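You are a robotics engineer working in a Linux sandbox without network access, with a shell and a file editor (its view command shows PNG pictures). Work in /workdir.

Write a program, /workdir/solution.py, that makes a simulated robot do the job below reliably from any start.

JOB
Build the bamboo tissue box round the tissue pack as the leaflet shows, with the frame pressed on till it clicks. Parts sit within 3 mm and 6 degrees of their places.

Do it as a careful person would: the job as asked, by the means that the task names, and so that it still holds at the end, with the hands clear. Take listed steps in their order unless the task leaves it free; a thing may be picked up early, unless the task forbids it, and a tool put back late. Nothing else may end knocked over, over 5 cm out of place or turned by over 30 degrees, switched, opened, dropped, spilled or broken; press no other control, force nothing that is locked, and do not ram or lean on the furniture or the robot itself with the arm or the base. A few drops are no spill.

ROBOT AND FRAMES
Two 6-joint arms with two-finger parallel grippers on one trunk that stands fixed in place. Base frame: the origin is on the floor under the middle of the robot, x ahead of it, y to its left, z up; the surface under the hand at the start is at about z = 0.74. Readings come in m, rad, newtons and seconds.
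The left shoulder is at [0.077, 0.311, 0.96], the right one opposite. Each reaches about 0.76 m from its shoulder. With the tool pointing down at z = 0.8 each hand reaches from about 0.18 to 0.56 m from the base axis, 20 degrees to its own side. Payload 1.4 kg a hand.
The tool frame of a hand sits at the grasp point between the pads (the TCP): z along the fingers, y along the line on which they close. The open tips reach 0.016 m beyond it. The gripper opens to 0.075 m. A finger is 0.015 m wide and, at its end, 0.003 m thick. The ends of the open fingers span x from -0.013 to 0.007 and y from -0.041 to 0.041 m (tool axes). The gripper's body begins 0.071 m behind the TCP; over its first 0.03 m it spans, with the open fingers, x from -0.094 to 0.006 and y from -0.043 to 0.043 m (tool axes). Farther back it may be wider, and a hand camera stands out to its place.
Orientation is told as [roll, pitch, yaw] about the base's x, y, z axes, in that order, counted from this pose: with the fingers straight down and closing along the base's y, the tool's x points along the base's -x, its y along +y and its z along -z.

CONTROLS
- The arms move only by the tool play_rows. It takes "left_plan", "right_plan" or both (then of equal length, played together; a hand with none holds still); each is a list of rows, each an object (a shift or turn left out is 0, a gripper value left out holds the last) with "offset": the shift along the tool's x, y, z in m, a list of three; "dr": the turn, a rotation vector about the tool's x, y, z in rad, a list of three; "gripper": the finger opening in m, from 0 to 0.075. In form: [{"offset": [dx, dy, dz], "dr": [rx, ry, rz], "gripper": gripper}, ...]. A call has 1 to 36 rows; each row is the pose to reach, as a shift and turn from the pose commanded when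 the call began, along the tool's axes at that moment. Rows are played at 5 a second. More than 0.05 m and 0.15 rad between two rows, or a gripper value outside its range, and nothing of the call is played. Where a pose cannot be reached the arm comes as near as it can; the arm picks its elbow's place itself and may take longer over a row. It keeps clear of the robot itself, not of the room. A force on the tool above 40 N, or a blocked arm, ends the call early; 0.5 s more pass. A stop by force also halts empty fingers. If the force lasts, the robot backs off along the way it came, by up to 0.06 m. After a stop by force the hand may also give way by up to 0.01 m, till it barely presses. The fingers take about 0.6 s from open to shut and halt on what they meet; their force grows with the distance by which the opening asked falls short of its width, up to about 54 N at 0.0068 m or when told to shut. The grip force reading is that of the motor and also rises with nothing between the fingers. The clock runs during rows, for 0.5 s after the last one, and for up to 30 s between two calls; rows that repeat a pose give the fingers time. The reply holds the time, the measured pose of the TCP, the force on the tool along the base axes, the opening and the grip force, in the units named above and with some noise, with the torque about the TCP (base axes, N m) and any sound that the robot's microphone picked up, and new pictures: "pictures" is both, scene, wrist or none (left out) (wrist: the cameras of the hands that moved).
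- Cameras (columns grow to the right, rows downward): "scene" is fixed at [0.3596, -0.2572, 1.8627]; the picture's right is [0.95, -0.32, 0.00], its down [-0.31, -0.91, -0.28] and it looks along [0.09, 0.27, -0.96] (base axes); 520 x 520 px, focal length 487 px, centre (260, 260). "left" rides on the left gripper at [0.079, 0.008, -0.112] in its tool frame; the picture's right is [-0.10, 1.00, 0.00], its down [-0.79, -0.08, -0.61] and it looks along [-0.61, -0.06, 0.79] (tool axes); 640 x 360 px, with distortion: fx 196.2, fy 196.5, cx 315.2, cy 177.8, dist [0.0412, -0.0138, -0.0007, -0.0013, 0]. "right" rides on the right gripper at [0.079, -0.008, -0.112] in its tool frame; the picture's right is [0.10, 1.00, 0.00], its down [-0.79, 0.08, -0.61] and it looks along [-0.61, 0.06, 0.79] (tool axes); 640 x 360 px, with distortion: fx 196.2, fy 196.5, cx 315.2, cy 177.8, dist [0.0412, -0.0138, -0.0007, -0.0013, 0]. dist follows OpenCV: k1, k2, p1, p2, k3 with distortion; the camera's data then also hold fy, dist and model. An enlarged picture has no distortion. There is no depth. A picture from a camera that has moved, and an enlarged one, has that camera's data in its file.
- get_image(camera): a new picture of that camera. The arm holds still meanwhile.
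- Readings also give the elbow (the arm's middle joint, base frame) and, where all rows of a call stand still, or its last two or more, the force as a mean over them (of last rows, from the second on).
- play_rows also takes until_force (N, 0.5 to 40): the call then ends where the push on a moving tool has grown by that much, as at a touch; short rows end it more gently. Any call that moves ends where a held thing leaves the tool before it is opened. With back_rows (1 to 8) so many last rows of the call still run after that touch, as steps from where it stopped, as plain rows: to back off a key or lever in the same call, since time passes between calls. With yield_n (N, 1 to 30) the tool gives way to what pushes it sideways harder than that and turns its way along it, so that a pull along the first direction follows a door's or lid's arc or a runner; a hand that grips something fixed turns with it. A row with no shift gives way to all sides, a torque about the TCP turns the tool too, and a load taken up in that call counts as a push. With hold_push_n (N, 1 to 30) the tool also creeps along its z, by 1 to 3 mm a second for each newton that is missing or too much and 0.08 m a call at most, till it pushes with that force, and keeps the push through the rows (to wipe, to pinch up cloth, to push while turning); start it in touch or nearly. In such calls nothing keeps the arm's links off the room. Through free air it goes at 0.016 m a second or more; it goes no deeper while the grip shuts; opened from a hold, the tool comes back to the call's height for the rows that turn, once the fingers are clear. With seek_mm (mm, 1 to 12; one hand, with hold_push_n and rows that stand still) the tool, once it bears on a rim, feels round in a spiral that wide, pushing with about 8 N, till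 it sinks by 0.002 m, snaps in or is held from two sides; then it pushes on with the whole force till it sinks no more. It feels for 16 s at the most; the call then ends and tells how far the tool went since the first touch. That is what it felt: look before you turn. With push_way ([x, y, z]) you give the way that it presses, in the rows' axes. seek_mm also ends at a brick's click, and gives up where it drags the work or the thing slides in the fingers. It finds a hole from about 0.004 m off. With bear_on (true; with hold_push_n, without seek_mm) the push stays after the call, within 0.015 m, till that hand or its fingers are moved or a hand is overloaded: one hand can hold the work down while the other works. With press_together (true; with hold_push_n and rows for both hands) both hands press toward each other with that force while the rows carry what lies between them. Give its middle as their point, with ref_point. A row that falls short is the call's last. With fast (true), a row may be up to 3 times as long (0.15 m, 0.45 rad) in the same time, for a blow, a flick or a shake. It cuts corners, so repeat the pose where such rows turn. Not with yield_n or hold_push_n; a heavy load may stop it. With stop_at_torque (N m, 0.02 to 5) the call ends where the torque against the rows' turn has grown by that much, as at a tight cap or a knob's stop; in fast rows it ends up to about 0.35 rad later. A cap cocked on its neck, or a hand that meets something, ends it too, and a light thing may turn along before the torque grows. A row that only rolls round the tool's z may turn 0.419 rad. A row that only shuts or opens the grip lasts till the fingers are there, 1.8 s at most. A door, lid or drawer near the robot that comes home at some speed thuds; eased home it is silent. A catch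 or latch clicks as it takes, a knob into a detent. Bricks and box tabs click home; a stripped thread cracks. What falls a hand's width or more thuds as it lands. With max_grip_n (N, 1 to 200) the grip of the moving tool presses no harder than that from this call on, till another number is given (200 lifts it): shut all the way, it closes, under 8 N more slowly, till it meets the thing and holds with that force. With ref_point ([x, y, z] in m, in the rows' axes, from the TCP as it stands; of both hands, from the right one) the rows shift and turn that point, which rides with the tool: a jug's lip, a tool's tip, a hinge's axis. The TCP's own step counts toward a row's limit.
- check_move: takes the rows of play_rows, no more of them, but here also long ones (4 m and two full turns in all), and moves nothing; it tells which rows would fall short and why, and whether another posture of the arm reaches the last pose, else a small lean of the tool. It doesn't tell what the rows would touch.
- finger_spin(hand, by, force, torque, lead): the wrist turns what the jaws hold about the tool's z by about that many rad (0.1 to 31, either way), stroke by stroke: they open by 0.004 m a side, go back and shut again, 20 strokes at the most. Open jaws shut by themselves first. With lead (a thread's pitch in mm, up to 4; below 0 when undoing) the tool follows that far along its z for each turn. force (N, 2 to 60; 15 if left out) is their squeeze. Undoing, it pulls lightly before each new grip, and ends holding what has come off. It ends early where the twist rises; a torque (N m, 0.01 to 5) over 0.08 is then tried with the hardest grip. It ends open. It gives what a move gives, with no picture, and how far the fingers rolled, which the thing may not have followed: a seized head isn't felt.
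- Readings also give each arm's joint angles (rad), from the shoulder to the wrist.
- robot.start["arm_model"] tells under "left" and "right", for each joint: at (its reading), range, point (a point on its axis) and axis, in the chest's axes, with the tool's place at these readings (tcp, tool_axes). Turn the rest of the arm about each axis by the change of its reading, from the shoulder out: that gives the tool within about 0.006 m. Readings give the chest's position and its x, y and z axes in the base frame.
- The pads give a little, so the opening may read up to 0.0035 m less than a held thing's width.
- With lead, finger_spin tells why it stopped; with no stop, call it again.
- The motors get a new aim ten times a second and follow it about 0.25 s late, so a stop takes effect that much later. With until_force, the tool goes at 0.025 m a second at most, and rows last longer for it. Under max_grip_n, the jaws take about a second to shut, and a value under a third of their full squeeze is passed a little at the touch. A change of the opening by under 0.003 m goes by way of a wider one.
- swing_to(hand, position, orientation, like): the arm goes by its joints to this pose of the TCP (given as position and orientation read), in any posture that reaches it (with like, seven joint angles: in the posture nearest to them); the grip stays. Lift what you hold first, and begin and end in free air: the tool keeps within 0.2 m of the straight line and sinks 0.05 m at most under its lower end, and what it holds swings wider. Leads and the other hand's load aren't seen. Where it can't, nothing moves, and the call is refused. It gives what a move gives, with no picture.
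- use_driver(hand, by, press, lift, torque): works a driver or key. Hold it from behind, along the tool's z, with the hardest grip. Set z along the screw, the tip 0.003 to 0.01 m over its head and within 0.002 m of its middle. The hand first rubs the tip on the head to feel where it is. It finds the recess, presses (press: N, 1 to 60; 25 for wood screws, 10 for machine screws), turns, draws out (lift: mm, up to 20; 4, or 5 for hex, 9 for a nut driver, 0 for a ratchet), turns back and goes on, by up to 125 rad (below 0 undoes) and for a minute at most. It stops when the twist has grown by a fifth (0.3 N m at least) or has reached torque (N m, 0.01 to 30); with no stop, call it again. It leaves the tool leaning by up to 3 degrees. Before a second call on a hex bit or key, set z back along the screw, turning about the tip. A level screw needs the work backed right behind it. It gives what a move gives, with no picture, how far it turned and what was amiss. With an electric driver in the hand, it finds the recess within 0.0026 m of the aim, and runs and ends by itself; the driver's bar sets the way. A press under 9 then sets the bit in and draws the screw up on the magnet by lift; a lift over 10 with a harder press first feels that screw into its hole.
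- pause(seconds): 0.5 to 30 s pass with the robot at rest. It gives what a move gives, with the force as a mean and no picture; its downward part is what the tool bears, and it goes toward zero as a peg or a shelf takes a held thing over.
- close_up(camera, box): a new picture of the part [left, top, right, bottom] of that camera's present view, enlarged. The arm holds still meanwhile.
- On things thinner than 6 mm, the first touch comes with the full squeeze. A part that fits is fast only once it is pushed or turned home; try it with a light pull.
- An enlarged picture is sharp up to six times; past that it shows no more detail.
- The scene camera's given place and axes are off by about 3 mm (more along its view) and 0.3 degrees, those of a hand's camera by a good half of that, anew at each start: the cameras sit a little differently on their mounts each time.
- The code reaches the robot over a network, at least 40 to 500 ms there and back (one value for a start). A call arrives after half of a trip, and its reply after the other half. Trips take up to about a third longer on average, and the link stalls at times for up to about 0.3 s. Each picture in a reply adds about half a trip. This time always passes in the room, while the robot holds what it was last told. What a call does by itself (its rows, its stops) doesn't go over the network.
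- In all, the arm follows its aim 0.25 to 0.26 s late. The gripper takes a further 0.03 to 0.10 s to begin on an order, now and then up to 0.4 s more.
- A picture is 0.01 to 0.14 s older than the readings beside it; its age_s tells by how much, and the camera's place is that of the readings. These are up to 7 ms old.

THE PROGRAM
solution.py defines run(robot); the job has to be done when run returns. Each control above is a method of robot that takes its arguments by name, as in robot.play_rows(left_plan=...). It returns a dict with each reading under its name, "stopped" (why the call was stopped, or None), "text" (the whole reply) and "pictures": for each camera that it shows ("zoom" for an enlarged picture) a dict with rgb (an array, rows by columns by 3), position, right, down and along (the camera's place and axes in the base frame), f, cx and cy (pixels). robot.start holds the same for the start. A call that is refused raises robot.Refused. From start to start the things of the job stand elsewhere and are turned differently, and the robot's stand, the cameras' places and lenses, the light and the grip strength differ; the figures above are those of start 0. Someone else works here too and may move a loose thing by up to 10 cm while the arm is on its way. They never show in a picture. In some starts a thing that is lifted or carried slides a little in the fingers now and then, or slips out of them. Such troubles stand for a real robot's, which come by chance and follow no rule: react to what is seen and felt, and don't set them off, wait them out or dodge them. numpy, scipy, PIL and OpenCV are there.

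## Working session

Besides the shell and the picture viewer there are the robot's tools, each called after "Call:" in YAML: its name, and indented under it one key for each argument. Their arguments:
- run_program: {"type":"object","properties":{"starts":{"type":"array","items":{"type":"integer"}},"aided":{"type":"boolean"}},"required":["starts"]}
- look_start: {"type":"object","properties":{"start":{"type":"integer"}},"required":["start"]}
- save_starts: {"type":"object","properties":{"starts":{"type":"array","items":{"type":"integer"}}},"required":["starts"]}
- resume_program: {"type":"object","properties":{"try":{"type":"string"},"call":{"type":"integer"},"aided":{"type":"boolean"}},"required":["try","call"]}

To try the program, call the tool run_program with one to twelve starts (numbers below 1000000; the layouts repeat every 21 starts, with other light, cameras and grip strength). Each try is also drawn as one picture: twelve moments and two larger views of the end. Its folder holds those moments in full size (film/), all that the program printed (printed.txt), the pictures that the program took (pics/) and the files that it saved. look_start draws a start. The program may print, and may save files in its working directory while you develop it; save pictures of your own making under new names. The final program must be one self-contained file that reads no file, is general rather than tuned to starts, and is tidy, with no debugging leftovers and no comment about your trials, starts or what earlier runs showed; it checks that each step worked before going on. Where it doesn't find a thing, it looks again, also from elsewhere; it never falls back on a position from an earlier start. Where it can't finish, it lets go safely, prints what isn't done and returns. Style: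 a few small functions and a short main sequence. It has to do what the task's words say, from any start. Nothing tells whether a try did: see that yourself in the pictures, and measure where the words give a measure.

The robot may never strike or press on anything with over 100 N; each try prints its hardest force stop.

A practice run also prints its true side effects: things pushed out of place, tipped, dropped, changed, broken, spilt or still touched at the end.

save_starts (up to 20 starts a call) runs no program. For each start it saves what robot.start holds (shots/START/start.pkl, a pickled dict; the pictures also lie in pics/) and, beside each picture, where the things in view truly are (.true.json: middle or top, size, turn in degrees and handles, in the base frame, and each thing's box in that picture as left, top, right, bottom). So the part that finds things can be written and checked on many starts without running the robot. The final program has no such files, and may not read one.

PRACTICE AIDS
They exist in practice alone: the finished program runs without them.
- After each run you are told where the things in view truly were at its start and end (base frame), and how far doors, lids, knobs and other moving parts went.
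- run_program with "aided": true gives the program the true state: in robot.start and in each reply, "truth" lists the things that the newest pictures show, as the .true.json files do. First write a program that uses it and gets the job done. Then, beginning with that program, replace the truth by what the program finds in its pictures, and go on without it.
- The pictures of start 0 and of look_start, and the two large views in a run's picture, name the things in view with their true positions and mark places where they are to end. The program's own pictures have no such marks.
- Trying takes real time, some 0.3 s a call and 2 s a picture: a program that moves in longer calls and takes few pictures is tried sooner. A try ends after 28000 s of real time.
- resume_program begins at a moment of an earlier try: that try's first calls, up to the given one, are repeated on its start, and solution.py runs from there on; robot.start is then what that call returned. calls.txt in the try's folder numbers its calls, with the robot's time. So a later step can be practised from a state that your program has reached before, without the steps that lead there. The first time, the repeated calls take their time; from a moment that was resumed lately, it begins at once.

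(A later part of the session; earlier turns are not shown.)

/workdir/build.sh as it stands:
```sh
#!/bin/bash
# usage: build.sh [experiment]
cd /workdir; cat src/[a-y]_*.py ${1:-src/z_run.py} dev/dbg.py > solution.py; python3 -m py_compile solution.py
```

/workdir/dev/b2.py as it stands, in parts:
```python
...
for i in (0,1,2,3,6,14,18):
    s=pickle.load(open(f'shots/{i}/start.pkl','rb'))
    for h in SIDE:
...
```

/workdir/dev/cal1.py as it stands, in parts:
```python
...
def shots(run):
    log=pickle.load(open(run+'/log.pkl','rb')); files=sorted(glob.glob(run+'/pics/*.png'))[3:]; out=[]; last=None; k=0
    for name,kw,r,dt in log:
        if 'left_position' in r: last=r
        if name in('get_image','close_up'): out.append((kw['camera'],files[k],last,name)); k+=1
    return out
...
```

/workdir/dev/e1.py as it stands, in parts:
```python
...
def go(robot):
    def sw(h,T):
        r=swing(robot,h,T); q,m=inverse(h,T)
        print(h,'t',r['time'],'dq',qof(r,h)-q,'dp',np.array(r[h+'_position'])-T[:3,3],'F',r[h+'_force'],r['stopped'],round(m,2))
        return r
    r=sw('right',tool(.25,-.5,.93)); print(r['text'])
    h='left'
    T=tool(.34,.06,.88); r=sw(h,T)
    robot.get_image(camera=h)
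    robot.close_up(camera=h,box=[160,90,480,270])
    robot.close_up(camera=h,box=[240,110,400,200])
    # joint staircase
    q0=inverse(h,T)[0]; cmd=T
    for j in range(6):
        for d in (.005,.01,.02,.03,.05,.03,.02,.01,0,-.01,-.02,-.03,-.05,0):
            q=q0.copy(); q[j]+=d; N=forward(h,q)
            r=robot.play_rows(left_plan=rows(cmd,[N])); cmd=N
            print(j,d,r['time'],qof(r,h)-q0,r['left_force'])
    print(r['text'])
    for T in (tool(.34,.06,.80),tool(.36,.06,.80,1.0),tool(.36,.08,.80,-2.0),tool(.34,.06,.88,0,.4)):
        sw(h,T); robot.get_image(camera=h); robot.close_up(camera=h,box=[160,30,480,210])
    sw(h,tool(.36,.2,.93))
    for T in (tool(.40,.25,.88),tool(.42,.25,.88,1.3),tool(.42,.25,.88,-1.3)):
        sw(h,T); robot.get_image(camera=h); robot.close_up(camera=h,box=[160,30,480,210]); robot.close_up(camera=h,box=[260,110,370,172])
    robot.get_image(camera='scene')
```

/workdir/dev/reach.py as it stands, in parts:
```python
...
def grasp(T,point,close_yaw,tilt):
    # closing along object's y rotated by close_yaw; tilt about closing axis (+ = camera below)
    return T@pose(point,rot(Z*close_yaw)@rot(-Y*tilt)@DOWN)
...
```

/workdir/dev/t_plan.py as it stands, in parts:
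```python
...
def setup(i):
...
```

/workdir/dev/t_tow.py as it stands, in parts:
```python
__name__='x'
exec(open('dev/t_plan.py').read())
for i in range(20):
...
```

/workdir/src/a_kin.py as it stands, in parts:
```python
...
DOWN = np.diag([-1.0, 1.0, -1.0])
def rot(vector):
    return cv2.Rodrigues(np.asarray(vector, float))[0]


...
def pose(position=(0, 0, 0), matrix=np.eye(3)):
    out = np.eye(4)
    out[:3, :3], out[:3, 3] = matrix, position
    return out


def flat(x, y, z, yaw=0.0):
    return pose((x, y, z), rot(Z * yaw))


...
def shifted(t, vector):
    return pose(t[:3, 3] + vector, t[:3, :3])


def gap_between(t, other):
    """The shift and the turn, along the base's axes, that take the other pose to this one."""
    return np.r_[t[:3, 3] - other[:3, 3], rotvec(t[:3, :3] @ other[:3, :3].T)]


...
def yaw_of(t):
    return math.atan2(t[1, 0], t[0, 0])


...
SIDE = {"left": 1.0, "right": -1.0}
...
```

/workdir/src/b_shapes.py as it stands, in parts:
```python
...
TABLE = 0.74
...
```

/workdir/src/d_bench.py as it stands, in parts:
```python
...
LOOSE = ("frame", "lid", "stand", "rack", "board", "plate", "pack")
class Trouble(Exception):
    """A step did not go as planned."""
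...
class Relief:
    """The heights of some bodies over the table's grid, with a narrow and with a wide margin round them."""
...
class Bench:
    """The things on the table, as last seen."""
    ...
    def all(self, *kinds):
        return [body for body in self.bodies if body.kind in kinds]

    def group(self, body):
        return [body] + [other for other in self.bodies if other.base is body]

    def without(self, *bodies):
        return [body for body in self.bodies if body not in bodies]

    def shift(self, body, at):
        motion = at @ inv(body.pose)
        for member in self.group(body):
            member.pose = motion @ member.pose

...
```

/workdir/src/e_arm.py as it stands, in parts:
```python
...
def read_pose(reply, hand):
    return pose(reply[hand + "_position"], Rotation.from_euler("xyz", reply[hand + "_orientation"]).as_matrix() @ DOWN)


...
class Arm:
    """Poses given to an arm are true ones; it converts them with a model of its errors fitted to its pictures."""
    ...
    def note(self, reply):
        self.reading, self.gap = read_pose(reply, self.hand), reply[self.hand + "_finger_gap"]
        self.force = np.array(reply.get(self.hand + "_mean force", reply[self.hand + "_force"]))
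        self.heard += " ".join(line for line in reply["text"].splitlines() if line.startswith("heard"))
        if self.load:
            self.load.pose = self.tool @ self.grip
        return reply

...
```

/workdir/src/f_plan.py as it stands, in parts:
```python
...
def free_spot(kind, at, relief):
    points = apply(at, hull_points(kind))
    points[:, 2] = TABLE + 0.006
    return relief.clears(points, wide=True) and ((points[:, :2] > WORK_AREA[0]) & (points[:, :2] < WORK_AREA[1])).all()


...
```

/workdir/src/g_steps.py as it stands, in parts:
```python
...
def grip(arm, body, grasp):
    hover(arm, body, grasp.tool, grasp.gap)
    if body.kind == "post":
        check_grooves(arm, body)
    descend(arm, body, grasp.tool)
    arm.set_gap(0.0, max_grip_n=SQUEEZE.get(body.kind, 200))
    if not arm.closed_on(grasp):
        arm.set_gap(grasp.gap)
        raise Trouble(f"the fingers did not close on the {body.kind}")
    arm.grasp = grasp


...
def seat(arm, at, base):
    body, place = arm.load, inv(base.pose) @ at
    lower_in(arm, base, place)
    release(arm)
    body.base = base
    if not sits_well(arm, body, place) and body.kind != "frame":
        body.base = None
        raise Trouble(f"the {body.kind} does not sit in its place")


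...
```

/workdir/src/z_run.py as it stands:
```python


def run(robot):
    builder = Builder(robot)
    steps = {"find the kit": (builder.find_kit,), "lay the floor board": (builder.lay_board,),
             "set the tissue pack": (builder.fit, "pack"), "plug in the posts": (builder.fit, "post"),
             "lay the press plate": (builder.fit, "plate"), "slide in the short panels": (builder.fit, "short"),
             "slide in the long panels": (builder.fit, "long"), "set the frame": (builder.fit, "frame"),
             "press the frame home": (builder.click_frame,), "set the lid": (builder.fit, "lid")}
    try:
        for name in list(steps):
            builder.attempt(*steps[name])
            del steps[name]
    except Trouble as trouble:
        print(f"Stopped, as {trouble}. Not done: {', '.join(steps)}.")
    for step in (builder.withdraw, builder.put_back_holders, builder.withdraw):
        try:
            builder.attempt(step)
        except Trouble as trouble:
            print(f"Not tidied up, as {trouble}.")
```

```bash
cd /workdir && export OMP_NUM_THREADS=1 OPENBLAS_NUM_THREADS=1 && python3 - <<'EOF'
def sub(fn, old, new):
    s=open(fn).read(); assert s.count(old)==1,(fn,old,s.count(old)); open(fn,'w').write(s.replace(old,new))
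sub('src/g_steps.py','''        body.base = None
        raise Trouble(f"the {body.kind} does not sit in its place")''','''        body.pose = flat(*body.pose[:2, 3], max(body.pose[2, 3], TABLE + place[2, 3]), yaw_of(body.pose))
        body.base = None
        raise Trouble(f"the {body.kind} does not sit in its place")''')
EOF
cat > dev/mock.py <<'EOF'
# kinematic dry run of the whole sequence (no vision, no physics)
__name__='x'
exec(open('dev/t_plan.py').read())
exec(compile(open('src/z_run.py').read(),'z_run','exec'))
import builtins,traceback
def mm(t): return np.r_[t[:3]*1000,np.degrees(t[3:])].round(0)
LOG=[]
def print(*a):
    s=' '.join(str(x) for x in a)
    if not s.startswith((' ','SEATED','SURVEY','=====')): LOG.append(s)
class Mock:
    class Refused(Exception): pass
    def __init__(s,i):
        s.start=pickle.load(open(f'shots/{i}/start.pkl','rb')); s.T={h:read_pose(s.start,h) for h in SIDE}; s.g={h:.075 for h in SIDE}; s.t=0; s.width=0; s.lowest=9
    def reply(s):
        r={'stopped':None,'text':'heard: snap'}
        for h in SIDE:
            r[h+'_position']=s.T[h][:3,3]; r[h+'_orientation']=Rotation.from_matrix(s.T[h][:3,:3]@DOWN).as_euler('xyz'); r[h+'_finger_gap']=s.g[h]; r[h+'_force']=[0,0,0]
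        return r
    def play_rows(s,left_plan=None,right_plan=None,**k):
        h='left' if left_plan else 'right'; rows=left_plan or right_plan; s.t+=.2*len(rows)+.7
        prev=np.eye(4)
        for r in rows:
            T=pose(r['offset'],rot(r['dr'])); g=gap_between(T,prev); assert norm(g[:3])<=.05 and norm(g[3:])<=.15,g; prev=T
            if 'gripper' in r: s.g[h]=r['gripper'] or (s.width if 'max_grip_n' in k else 0)
        s.T[h]=s.T[h]@T
        return s.reply()
    def swing_to(s,hand,position,orientation): s.T[hand]=pose(position,Rotation.from_euler('xyz',orientation).as_matrix()@DOWN); return s.reply()
    def pause(s,seconds): return s.reply()
def look(self,*f,**k): self.shots.append(0); self.robot.t+=2; return True
Arm.look=look; Arm.find_fingers=lambda s:True
def check_grooves(a,p): pass
_grip=grip
def grip(arm,body,grasp): arm.robot.width=grasp.width-.001; _grip(arm,body,grasp)
def survey(self,camera,kinds):
    if not self.bodies:
        self.bodies=setup(LAYOUT)[0].bodies
        if SEED:
            rng=np.random.default_rng(SEED*100+LAYOUT)
            for k in LOOSE:
                b=self.all(k)[0]; r=Relief(self.without(*self.group(b)))
                for _ in range(20):
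                    a=rng.uniform(0,6.3); at=shifted(b.pose,rng.uniform(.03,.1)*np.array([math.cos(a),math.sin(a),0]))@flat(0,0,0,rng.normal()*.2)
                    if free_spot(k,at,r) and at[0,3]<.77: break
                else: continue
                if rng.random()<.35: LOG.append(f'moved {k} {b.pose[:2,3]} -> {at[:2,3]}'); self.shift(b,at)
    return []
Bench.survey=survey
SEED=int(os.environ.get('SEED',0))
for LAYOUT in map(int,sys.argv[1:]):
    LOG.clear(); t=time.time(); m=Mock(LAYOUT)
    try: run(m)
    except Exception: LOG.append(traceback.format_exc())
    out=[]
    for l in LOG:
        l=re.sub(r"array\(\[[^\]]*\]\), ",'',l) if (re:=__import__('re')) else l
        l=l.replace("PLAN ","").replace(" None","-").replace("'left', ","L").replace("'right', ","R")
        if re.match(r'\w+ \([LR]0\.[0-4]\d?, [\d.]+\)-$',l): continue
        out.append(l)
    builtins.print(f'## {LAYOUT} robot {m.t:.0f}s cpu {time.time()-t:.0f}s:',' | '.join(out),flush=True)
EOF
(python3 dev/mock.py 0 1 2 3 4 5 6 7 8 9 > /tmp/m1.txt 2>&1 &  python3 dev/mock.py 10 11 12 13 14 15 16 17 18 19 > /tmp/m2.txt 2>&1; wait); cut -c1-900 /tmp/m1.txt /tmp/m2.txt
```

```text
Still running in the background as job /tmp/bash_jobs.1000/ecb838bb0797 (pid 2015).
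```

```bash
cut -c1-900 /tmp/m1.txt /tmp/m2.txt
```

```text
## 0 robot 779s cpu 58s: pack-- | PULL left [-78.   0.   0.] 0.92 | pack (L1.12, 0.8) (L0.92, 0.95) | lid-- | PULL right [-39.   -67.55   0.  ] 0.92 | lid-- | PULL right [-39.   -67.55   0.  ] 0.8 | lid (R0.73, 0.8) (R0.73, 0.8)
## 1 robot 844s cpu 75s: board (L0.64, 0.8)- | pack-- | PULL right [-75.342  20.188   0.   ] 1.02 | pack-- | PULL right [-78.   0.   0.] 0.8 | pack-- | PULL right [-56.024  15.012   0.   ] 0.75 | pack- (R1.1, 0.4) | plate (L1.34, 0.8) (L1.15, 0.8) | lid (L1.14, 0.8) (L1.14, 0.8)
## 2 robot 787s cpu 113s: pack (R1.11, 0.95) (R0.77, 0.8) | plate-- | PULL left [-39.    67.55   0.  ] 0.75 | plate-- | PULL left [-39.    67.55   0.  ] 0.75 | plate-- | PULL left [-56.024  15.012   0.   ] 0.55 | plate (L0.69, 0.0)- | lid-- | PULL left [-67.55  39.     0.  ] 1.02 | lid (L1.37, 0.8) (L1.37, 0.8)
## 3 robot 775s cpu 43s: pack-- | PULL left [-56.024  15.012   0.   ] 0.55 | pack (L1.23, 0.7) (L1.23, 0.7) | long- (R0.61, 0.4) | lid-- | PULL right [-41.012  41.012   0.   ] 0.92 | lid (L0.64, 0.8)-
## 4 robot 785s cpu 38s: plate-- | PULL left [-78.   0.   0.] 0.75 | plate (L1.15, 0.8) (L1.15, 0.8) | long (R0.67, 0.8)- | long- (R1.31, 0.95) | lid (L0.99, 0.7) (L1.74, 0.55)
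## 5 robot 859s cpu 45s: pack (L0.62, 0.4)- | short (R0.56, 0.4)- | long- (L1.84, 0.95) | long-- | TOW right [-87.  23.   0.   0.   0.   0.] | long (L0.87, 0.8) (R0.58, 0.4) | lid (L0.99, 0.7) (L0.99, 0.7) | TOW back right [ 87. -23.   0.   0.   0.   0.]
## 6 robot 690s cpu 35s: pack- (R1.27, 0.95) | lid (R0.54, 0.7)-
## 7 robot 906s cpu 127s: pack (L1.94, 0.95) (L1.55, 0.95) | plate-- | PULL left [-78.   0.   0.] 0.75 | plate-- | PULL left [-58.   0.   0.] 0.55 | plate (L0.72, 0.0) (L0.86, 0.4) | long (R1.17, 0.7) (R0.65, 0.4) | frame-- | PULL right [-48.   0.   0.] 0.6 | frame (R1.09, 0.7) (R1.09, 0.7) | lid-- | PULL left [-75.342  20.188   0.   ] 0.92 | lid (L1.1, 0.8) (L1.1, 0.8)
## 10 robot 748s cpu 39s: pack-- | PULL left [-17.387   4.659   0.   ] 0.55 | pack-- | PULL left [-12.728  12.728   0.   ] 0.55 | pack (L1.44, 0.7) (L1.44, 0.7) | long (R0.93, 0.7) (R0.65, 0.4)
## 11 robot 858s cpu 54s: plate-- | PULL left [-78.   0.   0.] 0.75 | plate (L0.95, 0.7) (L1.1, 0.4) | long (L2.11, 0.95) (L1.59, 0.95) | long-- | TOW right [-68.  18.   0.   0.   0.   0.] | long (R0.94, 0.7) (R0.63, 0.4) | TOW back right [ 68. -18.   0.   0.   0.   0.]
## 12 robot 796s cpu 37s: long (R0.6, 0.4)- | long-- | TOW right [-39.  10.   0.   0.   0.   0.] | long (R0.9, 0.7) (R0.49, 0.2) | lid (L0.99, 0.7) (R1.14, 0.8) | TOW back right [ 39. -10.   0.   0.   0.   0.]
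## 13 robot 779s cpu 67s: post- (L0.16, 0.4) | plate-- | PULL left [-67.55  39.     0.  ] 0.8 | plate-- | PULL left [-67.55  39.     0.  ] 0.75 | plate-- | PULL left [-24.249  14.      0.   ] 0.55 | plate (L0.68, 0.2)- | lid (L1.14, 0.8) (L1.14, 0.8)
## 14 robot 872s cpu 38s: short- (L0.67, 0.8) | long (L1.03, 0.95) (L0.9, 0.95) | long (L1.47, 0.95) (L1.22, 0.95) | lid (L0.8, 0.55) (L0.8, 0.55)
## 15 robot 805s cpu 49s: CLEAR plate [0.42 0.2 ] | pack (R1.55, 0.95) (R0.98, 0.95) | post- (L0.3, 0.55) | lid-- | PULL left [-67.55  39.     0.  ] 0.8 | lid (L1.1, 0.7) (L1.1, 0.7)
## 16 robot 800s cpu 115s: plate (L0.76, 0.8) (L0.76, 0.8) | long- (R1.19, 0.95) | lid-- | PULL left [-20.188  75.342   0.   ] 1.02 | lid-- | PULL left [-75.342  20.188   0.   ] 0.8 | lid (L0.99, 0.7) (L0.99, 0.7)
## 17 robot 682s cpu 27s: board (L0.64, 0.8)- | plate (L0.52, 0.7)- | lid (L1.16, 0.8) (L1.16, 0.8)
## 18 robot 732s cpu 26s: plate (L0.69, 0.7)- | long- (R0.65, 0.4) | lid (L0.99, 0.7) (L0.99, 0.7)
## 19 robot 725s cpu 30s: long- (R1.18, 0.95) | lid (L0.8, 0.55) (L0.8, 0.55)
```

```bash
sleep 60; tail -n 2 /tmp/m1.txt | cut -c1-1200; cd /workdir; ./build.sh
```

```text
## 7 robot 906s cpu 127s: pack (L1.94, 0.95) (L1.55, 0.95) | plate-- | PULL left [-78.   0.   0.] 0.75 | plate-- | PULL left [-58.   0.   0.] 0.55 | plate (L0.72, 0.0) (L0.86, 0.4) | long (R1.17, 0.7) (R0.65, 0.4) | frame-- | PULL right [-48.   0.   0.] 0.6 | frame (R1.09, 0.7) (R1.09, 0.7) | lid-- | PULL left [-75.342  20.188   0.   ] 0.92 | lid (L1.1, 0.8) (L1.1, 0.8)
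## 8 robot 842s cpu 64s: CLEAR plate [ 0.38 -0.2 ] | board-- | PULL left [-55.154  55.154   0.   ] 0.6 | board (L0.72, 0.8) (L0.72, 0.8) | long (R0.7, 0.55) (R0.5, 0.7) | lid-- | PULL right [-39.   -67.55   0.  ] 0.8 | lid (R0.93, 0.8) (R0.93, 0.8)
```

Call:
run_program:
  starts: [21,23,25,26,28,29,32,33,34,35,36,40]
  aided: true

```text
start 21: the program ran to its end; ended at 333 s after 120 calls; force stops 0; side effects: none; picture: runs/017_start21/film.png
truly, at the start (base frame, m): floor board middle [0.537, 0.045, 0.751], turned 155.0 degrees; grooved post middle [0.408, 0.348, 0.794], turned -77.0 degrees; grooved post middle [0.421, 0.294, 0.794], turned 13.0 degrees; grooved post middle [0.434, 0.241, 0.794], turned 13.0 degrees; grooved post middle [0.446, 0.187, 0.794], turned 103.0 degrees; short panel middle [0.464, -0.153, 0.783], turned -115.0 degrees; short panel middle [0.503, -0.17, 0.783], turned -115.0 degrees; long panel middle [0.541, -0.188, 0.783], turned -115.0 degrees; long panel middle [0.579, -0.205, 0.783], turned -115.0 degrees; tissue pack middle [0.717, 0.124, 0.765], turned 113.0 degrees; press plate middle [0.554, 0.342, 0.745], turned -4.0 degrees; slotted lid middle [0.758, -0.108, 0.747], turned 142.0 degrees; box frame middle [0.564, -0.369, 0.746], turned 174.0 degrees; post stand middle [0.427, 0.268, 0.749], turned -77.0 degrees; panel rack middle [0.522, -0.179, 0.75], turned -115.0 degrees
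truly, at the end (base frame, m): floor board middle [0.295, -0.003, 0.751], turned 45.0 degrees; grooved post middle [0.408, 0.348, 0.794], turned -77.0 degrees; grooved post middle [0.421, 0.294, 0.794], turned 13.0 degrees; grooved post middle [0.434, 0.241, 0.794], turned 13.0 degrees; grooved post middle [0.446, 0.187, 0.794], turned 103.0 degrees; short panel middle [0.464, -0.153, 0.783], turned -115.0 degrees; short panel middle [0.503, -0.17, 0.783], turned -115.0 degrees; long panel middle [0.541, -0.188, 0.783], turned -115.0 degrees; long panel middle [0.579, -0.205, 0.783], turned -115.0 degrees; tissue pack middle [0.65, 0.129, 0.765], turned 113.0 degrees; press plate middle [0.554, 0.342, 0.745], turned -4.0 degrees; slotted lid middle [0.758, -0.108, 0.747], turned 142.0 degrees; box frame middle [0.564, -0.369, 0.746], turned 174.0 degrees

start 23: the program ran to its end; ended at 1120 s after 524 calls; force stops 0; side effects: none; picture: runs/017_start23/film.png
truly, at the start (base frame, m): floor board middle [0.474, -0.057, 0.751], turned 163.0 degrees; grooved post middle [0.599, 0.261, 0.794], turned -126.0 degrees; grooved post middle [0.567, 0.217, 0.794], turned -36.0 degrees; grooved post middle [0.534, 0.172, 0.794], turned -36.0 degrees; grooved post middle [0.502, 0.127, 0.794], turned 54.0 degrees; short panel middle [0.401, -0.255, 0.783], turned -76.0 degrees; short panel middle [0.441, -0.245, 0.783], turned -76.0 degrees; long panel middle [0.482, -0.235, 0.783], turned -76.0 degrees; long panel middle [0.523, -0.225, 0.783], turned -76.0 degrees; tissue pack middle [0.678, -0.143, 0.765], turned 47.0 degrees; press plate middle [0.711, 0.251, 0.745], turned 101.0 degrees; slotted lid middle [0.759, 0.066, 0.747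], turned -88.0 degrees; box frame middle [0.575, -0.442, 0.746], turned -40.0 degrees; panel rack middle [0.462, -0.24, 0.75], turned -76.0 degrees; post stand middle [0.55, 0.194, 0.749], turned -126.0 degrees
truly, at the end (base frame, m): floor board middle [0.302, -0.001, 0.751], turned -135.0 degrees; grooved post middle [0.222, -0.011, 0.792], turned 134.0 degrees; grooved post middle [0.313, 0.079, 0.792], turned 46.0 degrees; grooved post middle [0.291, -0.081, 0.792], turned -135.0 degrees; short panel middle [0.257, -0.046, 0.793], turned 135.0 degrees; short panel middle [0.348, 0.044, 0.793], turned 135.0 degrees; long panel middle [0.338, -0.036, 0.793], turned 45.0 degrees; long panel middle [0.268, 0.034, 0.793], turned 45.0 degrees; tissue pack middle [0.301, -0.001, 0.781], turned 45.0 degrees; press plate middle [0.302, -0.001, 0.811], turned -135.0 degrees; slotted lid middle [0.301, -0.001, 0.844], turned 45.0 degrees; box frame middle [0.302, -0.001, 0.837], turned 45.0 degrees

start 25: the program ran to its end; ended at 1102 s after 491 calls; force stops 0; side effects: none; picture: runs/017_start25/film.png
truly, at the start (base frame, m): floor board middle [0.432, 0.122, 0.751], turned -53.0 degrees; grooved post middle [0.524, 0.434, 0.794], turned -84.0 degrees; grooved post middle [0.53, 0.38, 0.794], turned 6.0 degrees; grooved post middle [0.536, 0.325, 0.794], turned 6.0 degrees; grooved post middle [0.542, 0.27, 0.794], turned 96.0 degrees; short panel middle [0.558, -0.085, 0.783], turned -115.0 degrees; short panel middle [0.596, -0.103, 0.783], turned -115.0 degrees; long panel middle [0.634, -0.121, 0.783], turned -115.0 degrees; long panel middle [0.672, -0.139, 0.783], turned -115.0 degrees; tissue pack middle [0.394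, 0.316, 0.765], turned -4.0 degrees; press plate middle [0.71, 0.482, 0.745], turned 139.0 degrees; slotted lid middle [0.631, 0.074, 0.747], turned -107.0 degrees; box frame middle [0.504, -0.316, 0.746], turned -98.0 degrees; post stand middle [0.533, 0.352, 0.749], turned -84.0 degrees
truly, at the end (base frame, m): floor board middle [0.305, 0.002, 0.751], turned 45.0 degrees; grooved post middle [0.294, -0.078, 0.792], turned -135.0 degrees; grooved post middle [0.315, 0.081, 0.792], turned 44.0 degrees; grooved post middle [0.225, -0.009, 0.792], turned 135.0 degrees; short panel middle [0.259, -0.044, 0.793], turned -44.0 degrees; short panel middle [0.35, 0.047, 0.793], turned -45.0 degrees; long panel middle [0.339, -0.034, 0.793], turned -135.0 degrees; long panel middle [0.27, 0.036, 0.793], turned -134.0 degrees; tissue pack middle [0.305, 0.002, 0.781], turned 45.0 degrees; press plate middle [0.305, 0.002, 0.811], turned -135.0 degrees; slotted lid middle [0.304, 0.001, 0.844], turned -135.0 degrees; box frame middle [0.305, 0.002, 0.837], turned -135.0 degrees

start 26: the program ran to its end; ended at 640 s after 250 calls; force stops 0; side effects: none; picture: runs/017_start26/film.png
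truly, at the start (base frame, m): floor board middle [0.478, 0.133, 0.751], turned -118.0 degrees; grooved post middle [0.356, 0.436, 0.794], turned -65.0 degrees; grooved post middle [0.379, 0.386, 0.794], turned 25.0 degrees; grooved post middle [0.403, 0.336, 0.794], turned 25.0 degrees; grooved post middle [0.426, 0.286, 0.794], turned 115.0 degrees; short panel middle [0.515, -0.116, 0.783], turned -81.0 degrees; short panel middle [0.556, -0.11, 0.783], turned -81.0 degrees; long panel middle [0.598, -0.103, 0.783], turned -81.0 degrees; long panel middle [0.639, -0.097, 0.783], turned -81.0 degrees; tissue pack middle [0.634, 0.312, 0.765], turned -115.0 degrees; press plate middle [0.527, 0.406, 0.745], turned -102.0 degrees; slotted lid middle [0.664, 0.164, 0.747], turned 84.0 degrees; box frame middle [0.546, -0.289, 0.746], turned 7.0 degrees; post stand middle [0.391, 0.361, 0.749], turned -65.0 degrees
truly, at the end (base frame, m): floor board middle [0.297, 0.005, 0.751], turned -135.0 degrees; grooved post middle [0.286, -0.074, 0.792], turned -135.0 degrees; grooved post middle [0.377, 0.016, 0.792], turned -45.0 degrees; grooved post middle [0.308, 0.085, 0.792], turned 46.0 degrees; grooved post middle [0.217, -0.005, 0.792], turned 135.0 degrees; short panel middle [0.515, -0.116, 0.783], turned -81.0 degrees; short panel middle [0.556, -0.11, 0.783], turned -81.0 degrees; long panel middle [0.598, -0.103, 0.783], turned -81.0 degrees; long panel middle [0.639, -0.097, 0.783], turned -81.0 degrees; tissue pack middle [0.297, 0.005, 0.781], turned -135.0 degrees; press plate middle [0.296, 0.006, 0.811], turned -135.0 degrees; slotted lid middle [0.664, 0.164, 0.747], turned 84.0 degrees; box frame middle [0.546, -0.289, 0.746], turned 7.0 degrees

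start 28: the program ran to its end; ended at 1285 s after 494 calls; force stops 0; side effects: none; picture: runs/017_start28/film.png
truly, at the start (base frame, m): floor board middle [0.396, 0.004, 0.751], turned -155.0 degrees; grooved post middle [0.444, 0.332, 0.794], turned -75.0 degrees; grooved post middle [0.458, 0.279, 0.794], turned 15.0 degrees; grooved post middle [0.473, 0.226, 0.794], turned 15.0 degrees; grooved post middle [0.487, 0.173, 0.794], turned 105.0 degrees; short panel middle [0.457, -0.237, 0.783], turned -70.0 degrees; short panel middle [0.496, -0.222, 0.783], turned -70.0 degrees; long panel middle [0.536, -0.208, 0.783], turned -70.0 degrees; long panel middle [0.575, -0.193, 0.783], turned -70.0 degrees; tissue pack middle [0.604, -0.031, 0.765], turned 96.0 degrees; press plate middle [0.72, 0.333, 0.745], turned -80.0 degrees; slotted lid middle [0.755, 0.088, 0.747], turned -57.0 degrees; box frame middle [0.753, -0.174, 0.746], turned 88.0 degrees; post stand middle [0.466, 0.252, 0.749], turned -75.0 degrees
truly, at the end (base frame, m): floor board middle [0.301, 0.001, 0.751], turned -135.0 degrees; grooved post middle [0.29, -0.079, 0.792], turned -135.0 degrees; grooved post middle [0.381, 0.011, 0.792], turned -45.0 degrees; grooved post middle [0.312, 0.081, 0.792], turned 45.0 degrees; grooved post middle [0.221, -0.01, 0.792], turned 135.0 degrees; short panel middle [0.257, -0.045, 0.793], turned 135.0 degrees; short panel middle [0.347, 0.046, 0.793], turned 135.0 degrees; long panel middle [0.336, -0.034, 0.793], turned -135.0 degrees; long panel middle [0.268, 0.036, 0.793], turned 45.0 degrees; tissue pack middle [0.3, 0.0, 0.781], turned -135.0 degrees; press plate middle [0.301, 0.001, 0.811], turned 45.0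 degrees; slotted lid middle [0.755, 0.088, 0.747], turned -57.0 degrees; box frame middle [0.301, 0.001, 0.837], turned 45.0 degrees

start 29: the program ran to its end; ended at 2373 s after 1003 calls; force stops 0; side effects: kit post0 on the floor; kit panel2 is still touched; picture: runs/017_start29/film.png
truly, at the start (base frame, m): floor board middle [0.734, 0.1, 0.751], turned 27.0 degrees; grooved post middle [0.496, 0.303, 0.794], turned -97.0 degrees; grooved post middle [0.49, 0.248, 0.794], turned -7.0 degrees; grooved post middle [0.483, 0.193, 0.794], turned -7.0 degrees; grooved post middle [0.476, 0.139, 0.794], turned 83.0 degrees; short panel middle [0.492, -0.158, 0.783], turned -110.0 degrees; short panel middle [0.531, -0.172, 0.783], turned -110.0 degrees; long panel middle [0.571, -0.187, 0.783], turned -110.0 degrees; long panel middle [0.61, -0.201, 0.783], turned -110.0 degrees; tissue pack middle [0.576, 0.363, 0.765], turned -95.0 degrees; press plate middle [0.374, -0.01, 0.745], turned 161.0 degrees; slotted lid middle [0.751, -0.166, 0.747], turned -26.0 degrees; box frame middle [0.449, -0.389, 0.746], turned -109.0 degrees; post stand middle [0.486, 0.221, 0.749], turned -97.0 degrees
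truly, at the end (base frame, m): floor board middle [0.302, 0.002, 0.751], turned 44.0 degrees; grooved post middle [0.319, -0.009, 0.01], turned -47.0 degrees; grooved post middle [0.313, 0.082, 0.792], turned 44.0 degrees; grooved post middle [0.382, 0.012, 0.792], turned -46.0 degrees; grooved post middle [0.29, -0.078, 0.792], turned -136.0 degrees; short panel middle [0.492, -0.158, 0.783], turned -110.0 degrees; short panel middle [0.53, -0.175, 0.783], turned -110.0 degrees; long panel middle [0.546, -0.182, 0.829], turned -110.0 degrees; long panel middle [0.61, -0.201, 0.783], turned -110.0 degrees; tissue pack middle [0.302, 0.001, 0.781], turned -136.0 degrees; press plate middle [0.296, 0.006, 0.811], turned -135.0 degrees; slotted lid middle [0.751, -0.166, 0.747], turned -26.0 degrees; box frame middle [0.449, -0.389, 0.746], turned -109.0 degrees; panel rack middle [0.551, -0.18, 0.75], turned -110.0 degrees; leaflet middle [0.948, -0.105, 0.873], turned -89.0 degrees; post stand middle [0.486, 0.221, 0.749], turned -97.0 degrees

start 32: the program ran to its end; ended at 746 s after 311 calls; force stops 0; side effects: none; picture: runs/017_start32/film.png
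truly, at the start (base frame, m): floor board middle [0.372, 0.042, 0.751], turned 107.0 degrees; grooved post middle [0.398, 0.44, 0.794], turned -95.0 degrees; grooved post middle [0.393, 0.385, 0.794], turned -5.0 degrees; grooved post middle [0.388, 0.33, 0.794], turned -5.0 degrees; grooved post middle [0.384, 0.275, 0.794], turned 85.0 degrees; short panel middle [0.501, -0.084, 0.783], turned -85.0 degrees; short panel middle [0.543, -0.08, 0.783], turned -85.0 degrees; long panel middle [0.584, -0.076, 0.783], turned -85.0 degrees; long panel middle [0.626, -0.073, 0.783], turned -85.0 degrees; tissue pack middle [0.527, 0.404, 0.765], turned -11.0 degrees; press plate middle [0.686, 0.436, 0.745], turned 125.0 degrees; slotted lid middle [0.557, 0.188, 0.747], turned -13.0 degrees; box frame middle [0.607, -0.268, 0.746], turned -162.0 degrees; post stand middle [0.391, 0.357, 0.749], turned -95.0 degrees
truly, at the end (base frame, m): floor board middle [0.389, -0.023, 0.751], turned -157.0 degrees; grooved post middle [0.665, 0.471, 0.75], turned 97.0 degrees; grooved post middle [0.429, 0.047, 0.792], turned 23.0 degrees; grooved post middle [0.469, -0.043, 0.793], turned -68.0 degrees; grooved post middle [0.349, -0.093, 0.792], turned -157.0 degrees; short panel middle [0.502, -0.084, 0.783], turned -85.0 degrees; short panel middle [0.544, -0.08, 0.783], turned -85.0 degrees; long panel middle [0.586, -0.077, 0.783], turned -85.0 degrees; long panel middle [0.627, -0.073, 0.783], turned -85.0 degrees; tissue pack middle [0.411, -0.002, 0.785], turned -14.0 degrees; press plate middle [0.303, 0.477, 0.745], turned -90.0 degrees; slotted lid middle [0.557, 0.188, 0.747], turned -13.0 degrees; box frame middle [0.607, -0.268, 0.746], turned -162.0 degrees

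start 33: the program ran to its end; ended at 1154 s after 749 calls; force stops 2, the hardest at 45 N; side effects: none; picture: runs/017_start33/film.png
truly, at the start (base frame, m): floor board middle [0.322, -0.024, 0.751], turned 163.0 degrees; grooved post middle [0.49, 0.313, 0.794], turned -75.0 degrees; grooved post middle [0.504, 0.26, 0.794], turned 15.0 degrees; grooved post middle [0.518, 0.206, 0.794], turned 15.0 degrees; grooved post middle [0.532, 0.153, 0.794], turned 105.0 degrees; short panel middle [0.488, -0.199, 0.783], turned -88.0 degrees; short panel middle [0.53, -0.197, 0.783], turned -88.0 degrees; long panel middle [0.572, -0.195, 0.783], turned -88.0 degrees; long panel middle [0.614, -0.194, 0.783], turned -88.0 degrees; tissue pack middle [0.665, 0.329, 0.765], turned 145.0 degrees; press plate middle [0.503, 0.452, 0.745], turned 81.0 degrees; slotted lid middle [0.621, 0.013, 0.747], turned -101.0 degrees; box frame middle [0.614, -0.364, 0.746], turned -84.0 degrees; post stand middle [0.511, 0.233, 0.749], turned -75.0 degrees
truly, at the end (base frame, m): floor board middle [0.304, -0.001, 0.751], turned -136.0 degrees; grooved post middle [0.292, -0.08, 0.792], turned -136.0 degrees; grooved post middle [0.384, 0.008, 0.792], turned -46.0 degrees; grooved post middle [0.316, 0.078, 0.792], turned 44.0 degrees; grooved post middle [0.224, -0.01, 0.792], turned 134.0 degrees; short panel middle [0.488, -0.199, 0.783], turned -88.0 degrees; short panel middle [0.53, -0.197, 0.783], turned -88.0 degrees; long panel middle [0.572, -0.195, 0.783], turned -88.0 degrees; long panel middle [0.614, -0.194, 0.783], turned -88.0 degrees; tissue pack middle [0.306, 0.001, 0.781], turned 44.0 degrees; press plate middle [0.304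, -0.001, 0.811], turned 44.0 degrees; slotted lid middle [0.621, 0.013, 0.747], turned -101.0 degrees; box frame middle [0.614, -0.364, 0.746], turned -84.0 degrees

start 34: the program ran to its end; ended at 689 s after 295 calls; force stops 0; side effects: none; picture: runs/017_start34/film.png
truly, at the start (base frame, m): floor board middle [0.468, -0.092, 0.751], turned 14.0 degrees; grooved post middle [0.456, 0.193, 0.794], turned -58.0 degrees; grooved post middle [0.485, 0.146, 0.794], turned 32.0 degrees; grooved post middle [0.514, 0.099, 0.794], turned 32.0 degrees; grooved post middle [0.542, 0.052, 0.794], turned 122.0 degrees; short panel middle [0.435, -0.258, 0.783], turned -87.0 degrees; short panel middle [0.477, -0.255, 0.783], turned -87.0 degrees; long panel middle [0.519, -0.253, 0.783], turned -87.0 degrees; long panel middle [0.561, -0.251, 0.783], turned -87.0 degrees; tissue pack middle [0.383, 0.368, 0.765], turned 2.0 degrees; press plate middle [0.724, 0.08, 0.745], turned -92.0 degrees; slotted lid middle [0.71, 0.363, 0.747], turned -59.0 degrees; box frame middle [0.57, -0.418, 0.746], turned -15.0 degrees; panel rack middle [0.498, -0.254, 0.75], turned -87.0 degrees
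truly, at the end (base frame, m): floor board middle [0.315, -0.005, 0.751], turned 49.0 degrees; grooved post middle [0.31, -0.085, 0.792], turned -134.0 degrees; grooved post middle [0.394, 0.011, 0.792], turned -41.0 degrees; grooved post middle [0.32, 0.075, 0.792], turned 49.0 degrees; grooved post middle [0.781, 0.122, 0.75], turned -177.0 degrees; short panel middle [0.435, -0.258, 0.783], turned -87.0 degrees; short panel middle [0.477, -0.255, 0.783], turned -87.0 degrees; long panel middle [0.519, -0.253, 0.783], turned -87.0 degrees; long panel middle [0.561, -0.251, 0.783], turned -87.0 degrees; tissue pack middle [0.393, -0.078, 0.765], turned 47.0 degrees; press plate middle [0.315, -0.005, 0.761], turned 49.0 degrees; slotted lid middle [0.71, 0.363, 0.747], turned -59.0 degrees; box frame middle [0.57, -0.418, 0.746], turned -15.0 degrees

start 35: the program ran to its end; ended at 1023 s after 507 calls; force stops 0; side effects: none; picture: runs/017_start35/film.png
truly, at the start (base frame, m): floor board middle [0.385, -0.03, 0.751], turned 101.0 degrees; grooved post middle [0.465, 0.427, 0.794], turned -90.0 degrees; grooved post middle [0.465, 0.372, 0.794], turned 0.0 degrees; grooved post middle [0.465, 0.317, 0.794], turned 0.0 degrees; grooved post middle [0.465, 0.262, 0.794], turned 90.0 degrees; short panel middle [0.537, -0.106, 0.783], turned -60.0 degrees; short panel middle [0.574, -0.085, 0.783], turned -60.0 degrees; long panel middle [0.61, -0.064, 0.783], turned -60.0 degrees; long panel middle [0.647, -0.043, 0.783], turned -60.0 degrees; tissue pack middle [0.422, 0.159, 0.765], turned 140.0 degrees; press plate middle [0.546, 0.309, 0.745], turned 88.0 degrees; slotted lid middle [0.649, 0.379, 0.747], turned -88.0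 degrees; box frame middle [0.549, -0.305, 0.746], turned 20.0 degrees; post stand middle [0.465, 0.345, 0.749], turned -90.0 degrees; panel rack middle [0.592, -0.074, 0.75], turned -60.0 degrees
truly, at the end (base frame, m): floor board middle [0.292, 0.003, 0.751], turned -135.0 degrees; grooved post middle [0.282, -0.076, 0.792], turned -134.0 degrees; grooved post middle [0.372, 0.015, 0.792], turned -46.0 degrees; grooved post middle [0.303, 0.084, 0.792], turned 45.0 degrees; short panel middle [0.247, -0.041, 0.793], turned 135.0 degrees; short panel middle [0.337, 0.049, 0.793], turned 135.0 degrees; long panel middle [0.327, -0.03, 0.793], turned -135.0 degrees; long panel middle [0.257, 0.039, 0.793], turned -135.0 degrees; tissue pack middle [0.291, 0.002, 0.781], turned -135.0 degrees; press plate middle [0.292, 0.003, 0.811], turned -135.0 degrees; slotted lid middle [0.293, 0.004, 0.844], turned 45.0 degrees; box frame middle [0.292, 0.003, 0.837], turned 45.0 degrees

start 36: the program ran to its end; ended at 361 s after 132 calls; force stops 0; side effects: none; picture: runs/017_start36/film.png
truly, at the start (base frame, m): floor board middle [0.478, -0.103, 0.751], turned -151.0 degrees; grooved post middle [0.52, 0.195, 0.794], turned -78.0 degrees; grooved post middle [0.532, 0.141, 0.794], turned 12.0 degrees; grooved post middle [0.544, 0.087, 0.794], turned 12.0 degrees; grooved post middle [0.556, 0.034, 0.794], turned 102.0 degrees; short panel middle [0.394, -0.307, 0.783], turned -79.0 degrees; short panel middle [0.436, -0.298, 0.783], turned -79.0 degrees; long panel middle [0.477, -0.29, 0.783], turned -79.0 degrees; long panel middle [0.518, -0.282, 0.783], turned -79.0 degrees; tissue pack middle [0.678, -0.037, 0.765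], turned 49.0 degrees; press plate middle [0.278, 0.019, 0.745], turned -54.0 degrees; slotted lid middle [0.752, 0.171, 0.747], turned -106.0 degrees; box frame middle [0.43, -0.457, 0.746], turned 177.0 degrees; panel rack middle [0.456, -0.294, 0.75], turned -79.0 degrees; post stand middle [0.538, 0.114, 0.749], turned -78.0 degrees
truly, at the end (base frame, m): floor board middle [0.32, 0.424, 0.751], turned -143.0 degrees; grooved post middle [0.52, 0.195, 0.794], turned -78.0 degrees; grooved post middle [0.532, 0.141, 0.794], turned 12.0 degrees; grooved post middle [0.544, 0.087, 0.794], turned 12.0 degrees; grooved post middle [0.556, 0.034, 0.794], turned 102.0 degrees; short panel middle [0.394, -0.307, 0.783], turned -79.0 degrees; short panel middle [0.436, -0.298, 0.783], turned -79.0 degrees; long panel middle [0.477, -0.29, 0.783], turned -79.0 degrees; long panel middle [0.518, -0.282, 0.783], turned -79.0 degrees; tissue pack middle [0.678, -0.037, 0.765], turned 49.0 degrees; press plate middle [0.416, 0.195, 0.745], turned 60.0 degrees; slotted lid middle [0.752, 0.171, 0.747], turned -106.0 degrees; box frame middle [0.43, -0.457, 0.746], turned 177.0 degrees

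start 40: the program ran to its end; ended at 952 s after 496 calls; force stops 0; side effects: none; picture: runs/017_start40/film.png
truly, at the start (base frame, m): floor board middle [0.613, 0.123, 0.751], turned 107.0 degrees; grooved post middle [0.472, 0.428, 0.794], turned -87.0 degrees; grooved post middle [0.475, 0.373, 0.794], turned 3.0 degrees; grooved post middle [0.478, 0.318, 0.794], turned 3.0 degrees; grooved post middle [0.481, 0.263, 0.794], turned 93.0 degrees; short panel middle [0.47, -0.077, 0.783], turned -93.0 degrees; short panel middle [0.512, -0.08, 0.783], turned -93.0 degrees; long panel middle [0.554, -0.083, 0.783], turned -93.0 degrees; long panel middle [0.596, -0.085, 0.783], turned -93.0 degrees; tissue pack middle [0.455, 0.154, 0.765], turned -134.0 degrees; press plate middle [0.342, 0.486, 0.745], turned -37.0 degrees; slotted lid middle [0.631, 0.406, 0.747], turned 112.0 degrees; box frame middle [0.44, -0.299, 0.746], turned 38.0 degrees; post stand middle [0.477, 0.346, 0.749], turned -87.0 degrees; panel rack middle [0.533, -0.081, 0.75], turned -93.0 degrees
truly, at the end (base frame, m): floor board middle [0.309, -0.002, 0.751], turned 45.0 degrees; grooved post middle [0.32, 0.078, 0.792], turned 45.0 degrees; grooved post middle [0.298, -0.082, 0.792], turned -135.0 degrees; grooved post middle [0.389, 0.008, 0.792], turned -45.0 degrees; grooved post middle [0.229, -0.013, 0.792], turned 135.0 degrees; short panel middle [0.354, 0.043, 0.793], turned -46.0 degrees; short panel middle [0.264, -0.048, 0.793], turned -45.0 degrees; long panel middle [0.344, -0.037, 0.793], turned -135.0 degrees; long panel middle [0.275, 0.032, 0.793], turned -135.0 degrees; tissue pack middle [0.309, -0.002, 0.781], turned 45.0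 degrees; press plate middle [0.309, -0.002, 0.811], turned -135.0 degrees; slotted lid middle [0.308, -0.003, 0.844], turned 45.0 degrees; box frame middle [0.309, -0.002, 0.837], turned 45.0 degrees
```

```bash
cd /workdir && cat > dev/sum.sh <<'EOF'
#!/bin/bash
# short log of a run dir
grep -E "=====|down|SEATED|heard|TROUBLE|PULL|PLAN|TOW|CLEAR|PRESS|SHIFTED|SURVEY|Stopped|Not tidied|Error|stopped in|Traceback" $1/out.txt | sed -e 's/  */ /g' -e 's/array(\[[^]]*\]), //g' -e 's/"stopped in row \([0-9]*\) ([a-z ]*): the force on the tool changed[^"]*"/STOP\1/' | cut -c1-${2:-150} | awk '/^ down/{printf "%s/%s ",$2,$4;next}/^=====/{printf "\n%s: ",$2;next}/^SEATED/{$1="";$2="";printf "S%s ",$0;next}/^PLAN/{$1="";$2="";printf "%s ",$0;next}{printf "«%s» ",$0}END{print ""}'
EOF
chmod +x dev/sum.sh; for s in 21 26 36 28; do echo "######## $s"; dev/sum.sh runs/017_start$s | cut -c1-1500; done
```

```text
######## 21
«SURVEY missing []»   ('left', 0.16, 0.4) None 
pack:   None None «PULL left [-78. 0. 0.] 1.02»   ('left', 2.01, 0.95) ('left', 1.57, 0.95) « #97 t259.7 play_ l n36 [0.6312, 0.1585, 0.914] F [-4.4, -0.7, -0.4] gap 0.0399 0.0 ['stopped in row 7 (left hand): the held thing left the tool; the » «TROUBLE the pack slipped out» «SURVEY missing ['pack']» «TROUBLE the way is out of reach» «SURVEY missing ['pack']» «TROUBLE the way is out of reach» «SURVEY missing ['pack']» «TROUBLE the way is out of reach» «SURVEY missing ['pack']» «TROUBLE the way is out of reach» «SURVEY missing ['pack']» «TROUBLE the way is out of reach» «SURVEY missing ['pack']» «TROUBLE the way is out of reach» «SURVEY missing ['pack']» «TROUBLE the way is out of reach» «Stopped, as the way is out of reach. Not done: set the tissue pack, plug in the posts, lay the press plate, slide in the short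 panels, slide in the lo» 
######## 26
«SURVEY missing []»   ('left', 0.0, 0.0) None « #66 t203.6 play_ l n5 {'until_force': 8} [0.2741, 0.0283, 0.7723] F [1.3, -1.3, 1.5] gap 0.0051 57.2 [STOP5]» « #67 t205.1 play_ l n2 {'until_force': 8} [0.274, 0.0282, 0.7724] F [1.6, 0.1, 1.0] gap 0.0051 57.0 [STOP2]» 
pack:   ('left', 0.89, 0.4) ('left', 1.0, 0.8)   ('left', 0.0, 0.0) None -1/0.6 -2/-0.9 S  True [ 1. 0.2 -1.2 -0.2 -0.6 0.1] 
post:   ('left', 0.0, 0.0) None 3/3.4 -2/0.1 S  True [ 0.1 -0.1 -0.1 -0.6 0.5 0. ] 
post:   ('left', 0.0, 0.0) None 3/3.9 -2/0.2 S  True [ 0.6 -0.5 0.2 -0.4 -0.4 0.2] 
post:   ('left', 0.0, 0.0) None 3/3.6 -2/-0.8 S  True [ 0.7 -0.2 -1.4 -0.3 -0.2 0.3] 
post:   ('left', 0.0, 0.0) None 3/3.5 -2/0.3 S  True [-0.8 0.6 1.5 0.2 0.4 -0. ] 
plate:   ('left', 0.0, 0.0) None -2/0.2 -2/0.1 S  True [ 0.3 1.1 -0.1 0.1 0. 0.1] 
short:   None None «TROUBLE the short is out of reach» «SURVEY missing []» 
short:   None None «TROUBLE the short is out of reach» «SURVEY missing []» 
short:   None None «TROUBLE the short is out of reach» «SURVEY missing []» 
short:   None None «TROUBLE the short is out of reach» «SURVEY missing []» 
short:   None None «TROUBLE the short is out of reach» «SURVEY missing []» 
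short:   None None «TROUBLE the short is out of reach» «SURVEY missing []» 
short:   None None «TROUBLE the short is out of reach» «SURVEY missing []» 
short:   None None «TROUBLE the short is out of reach» «Stopped, as the short is out of reach. Not done: slide in the short panels, slide in the long panels, set the frame, press the frame home, set the lid» 
######## 36
«SURVEY missing []» «CLEAR plate [0.42 0.2 ]»   ('right', 0.04, 0.2) None «TROUBLE the board slipped out» « #87 t234.3 play_ r n33 [0.2755, 0.0143, 0.7872] F [-0.3, -0.4, 1.1] gap 0.0 40.7 ['stopped in row 1 (right hand): the held thing left the tool; the c» «TROUBLE stopped in row 1 (right hand): the held thing left the tool; the commanded pose is now the measured one» «SURVEY missing []»   ('left', 0.0, 0.0) None « #106 t282.3 play_ l n5 {'until_force': 8} [0.2812, 0.0342, 0.7719] F [2.2, -1.5, 1.2] gap 0.0053 53.5 [STOP3]» «TROUBLE something lies under the board» «SURVEY missing []» « #114 t306.8 play_ l n5 {'until_force': 8} [0.2785, 0.0332, 0.774] F [2.0, -0.9, 3.2] gap 0.005 53.4 [STOP3]» «TROUBLE something lies under the board» «SURVEY missing []» « #121 t327.6 play_ l n5 {'until_force': 8} [0.2783, 0.0316, 0.774] F [0.7, -1.8, 1.2] gap 0.005 52.7 [STOP3]» «TROUBLE something lies under the board» «SURVEY missing []» « #128 t348.9 play_ l n5 {'until_force': 8} [0.2798, 0.0323, 0.774] F [-1.3, 1.7, 1.3] gap 0.005 53.1 [STOP2]» «TROUBLE something lies under the board» « #129 t355.1 play_ l n27 [0.2914, 0.4566, 0.9204] F [0.6, 0.0, -0.1] gap 0.0002 41.2 ['heard: thud']» «TROUBLE the board slipped out» « #130 t356.1 play_ l n14 [0.2914, 0.4568, 0.9203] F [0.4, 0.4, 0.6] gap 0.0002 40.9 ['stopped in row 1 (left hand): the held thing left the tool; the » «TROUBLE stopped in row 1 (left hand): the held thing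 left the tool; the commanded pose is now the measured one» «Stopped, 
######## 28
«SURVEY missing []»   ('left', 0.0, 0.0) None «SHIFTED board» 
pack:   None None «PULL right [-68. 0. 0.] 0.75»   ('right', 0.51, 0.2) None -1/-0.1 -2/-0.3 S  True [-0.9 0.7 -1.3 0.7 0.6 0.2] 
post:   ('left', 0.0, 0.0) None 3/2.8 -2/0.9 S  True [ 0.2 0. 0. -0.7 0.4 0. ] 
post:   ('left', 0.0, 0.0) None 3/4.0 -2/1.0 S  True [ 0.6 -0.7 0.6 -0.9 -0. -0.2] 
post:   ('left', 0.0, 0.0) None 3/9.4 3/9.2 3/9.3 3/3.9 -2/-0.2 S  True [ 0.7 -0.2 -1.2 -0.3 -0.2 -0. ] 
post:   ('left', 0.03, 0.0) None 3/3.8 -2/0.7 S  True [-0.5 -0.3 0.2 0.5 -0. 0.2] 
plate:   None None «PULL left [-78. 0. 0.] 0.8»   None None «PULL left [-75.34 20.19 0. ] 0.55» «TROUBLE the plate has been moved» «SURVEY missing []» 
plate:   None None «PULL left [-78. 0. 0.] 0.75»   None None «PULL left [-32.91 19. 0. ] 0.55»   ('left', 0.49, 0.2) None -2/0.4 -2/0.4 S  True [ 0.5 -0.1 0.2 0.5 0.6 -0.1] 
short:   ('right', 0.0, 0.0) None 69/70.0 -2/-0.8 S  True [ 0.2 1.2 0.6 -0.2 -0. -0.1] 
short:   ('right', 0.0, 0.0) None 69/70.2 -2/-0.1 S  True [ 0.3 1. 0.3 -0.1 -0.2 -0.1] 
long:   ('right', 0.0, 0.0) None 69/69.2 -2/-0.5 S  True [ 0. 0.3 0. 0.1 -0. 0.1] 
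long:   None ('right', 1.84, 0.95) 8/9.0 -2/-0.4 S  True [ 0.1 0.3 -0.7 -0. -0.5 0.2]   ('right', 0.0, 0.0) None 69/69.7 -2/0.8 S  True [-0.1 -0.4 0. 0.1 -0.1 0.1] 
frame:   None None «PULL right [-56.02 15.01 0. ] 0.8»   ('right', 1.2, 0.7) ('right', 1.2, 0.7)   ('right', 0.0, 0.0) None 3/3.7 -2/0.7 S  True [ 0.6 0.6 0.6 -0.3 0.7 -0.1] «PRESS 0 0.0495» « #485 t1065.1 play_ r n12 [0.335, -0.0365, 0.8586] F [0.4, -4.3, 21.3] gap 0.0 39.3 ['heard: snap']» 
lid:   None None «TROUBLE the lid is out of reach» «SURVEY missing []» 
lid:   None None «TROUBLE the lid is out of reach» «SURVEY missing []» 
lid:   None None «TROUBLE the lid is out of reach» «SURVEY missing []» 
lid:   None None «TROUBLE the lid is out of reach» «SURVEY missing []» 
lid:   None None «TROUBLE the lid is out of reach» «SURVEY missing []» 
lid:   None None «TROUBLE the lid is out of reach» «SURVEY missing []» 
lid:   None None «TROUBLE the lid is out of reach» «SURVEY missing []» 
lid:   None None «TROUBLE the lid is out of reach» «Stopped, as the lid is out of reach. Not done: set the lid.» 
```

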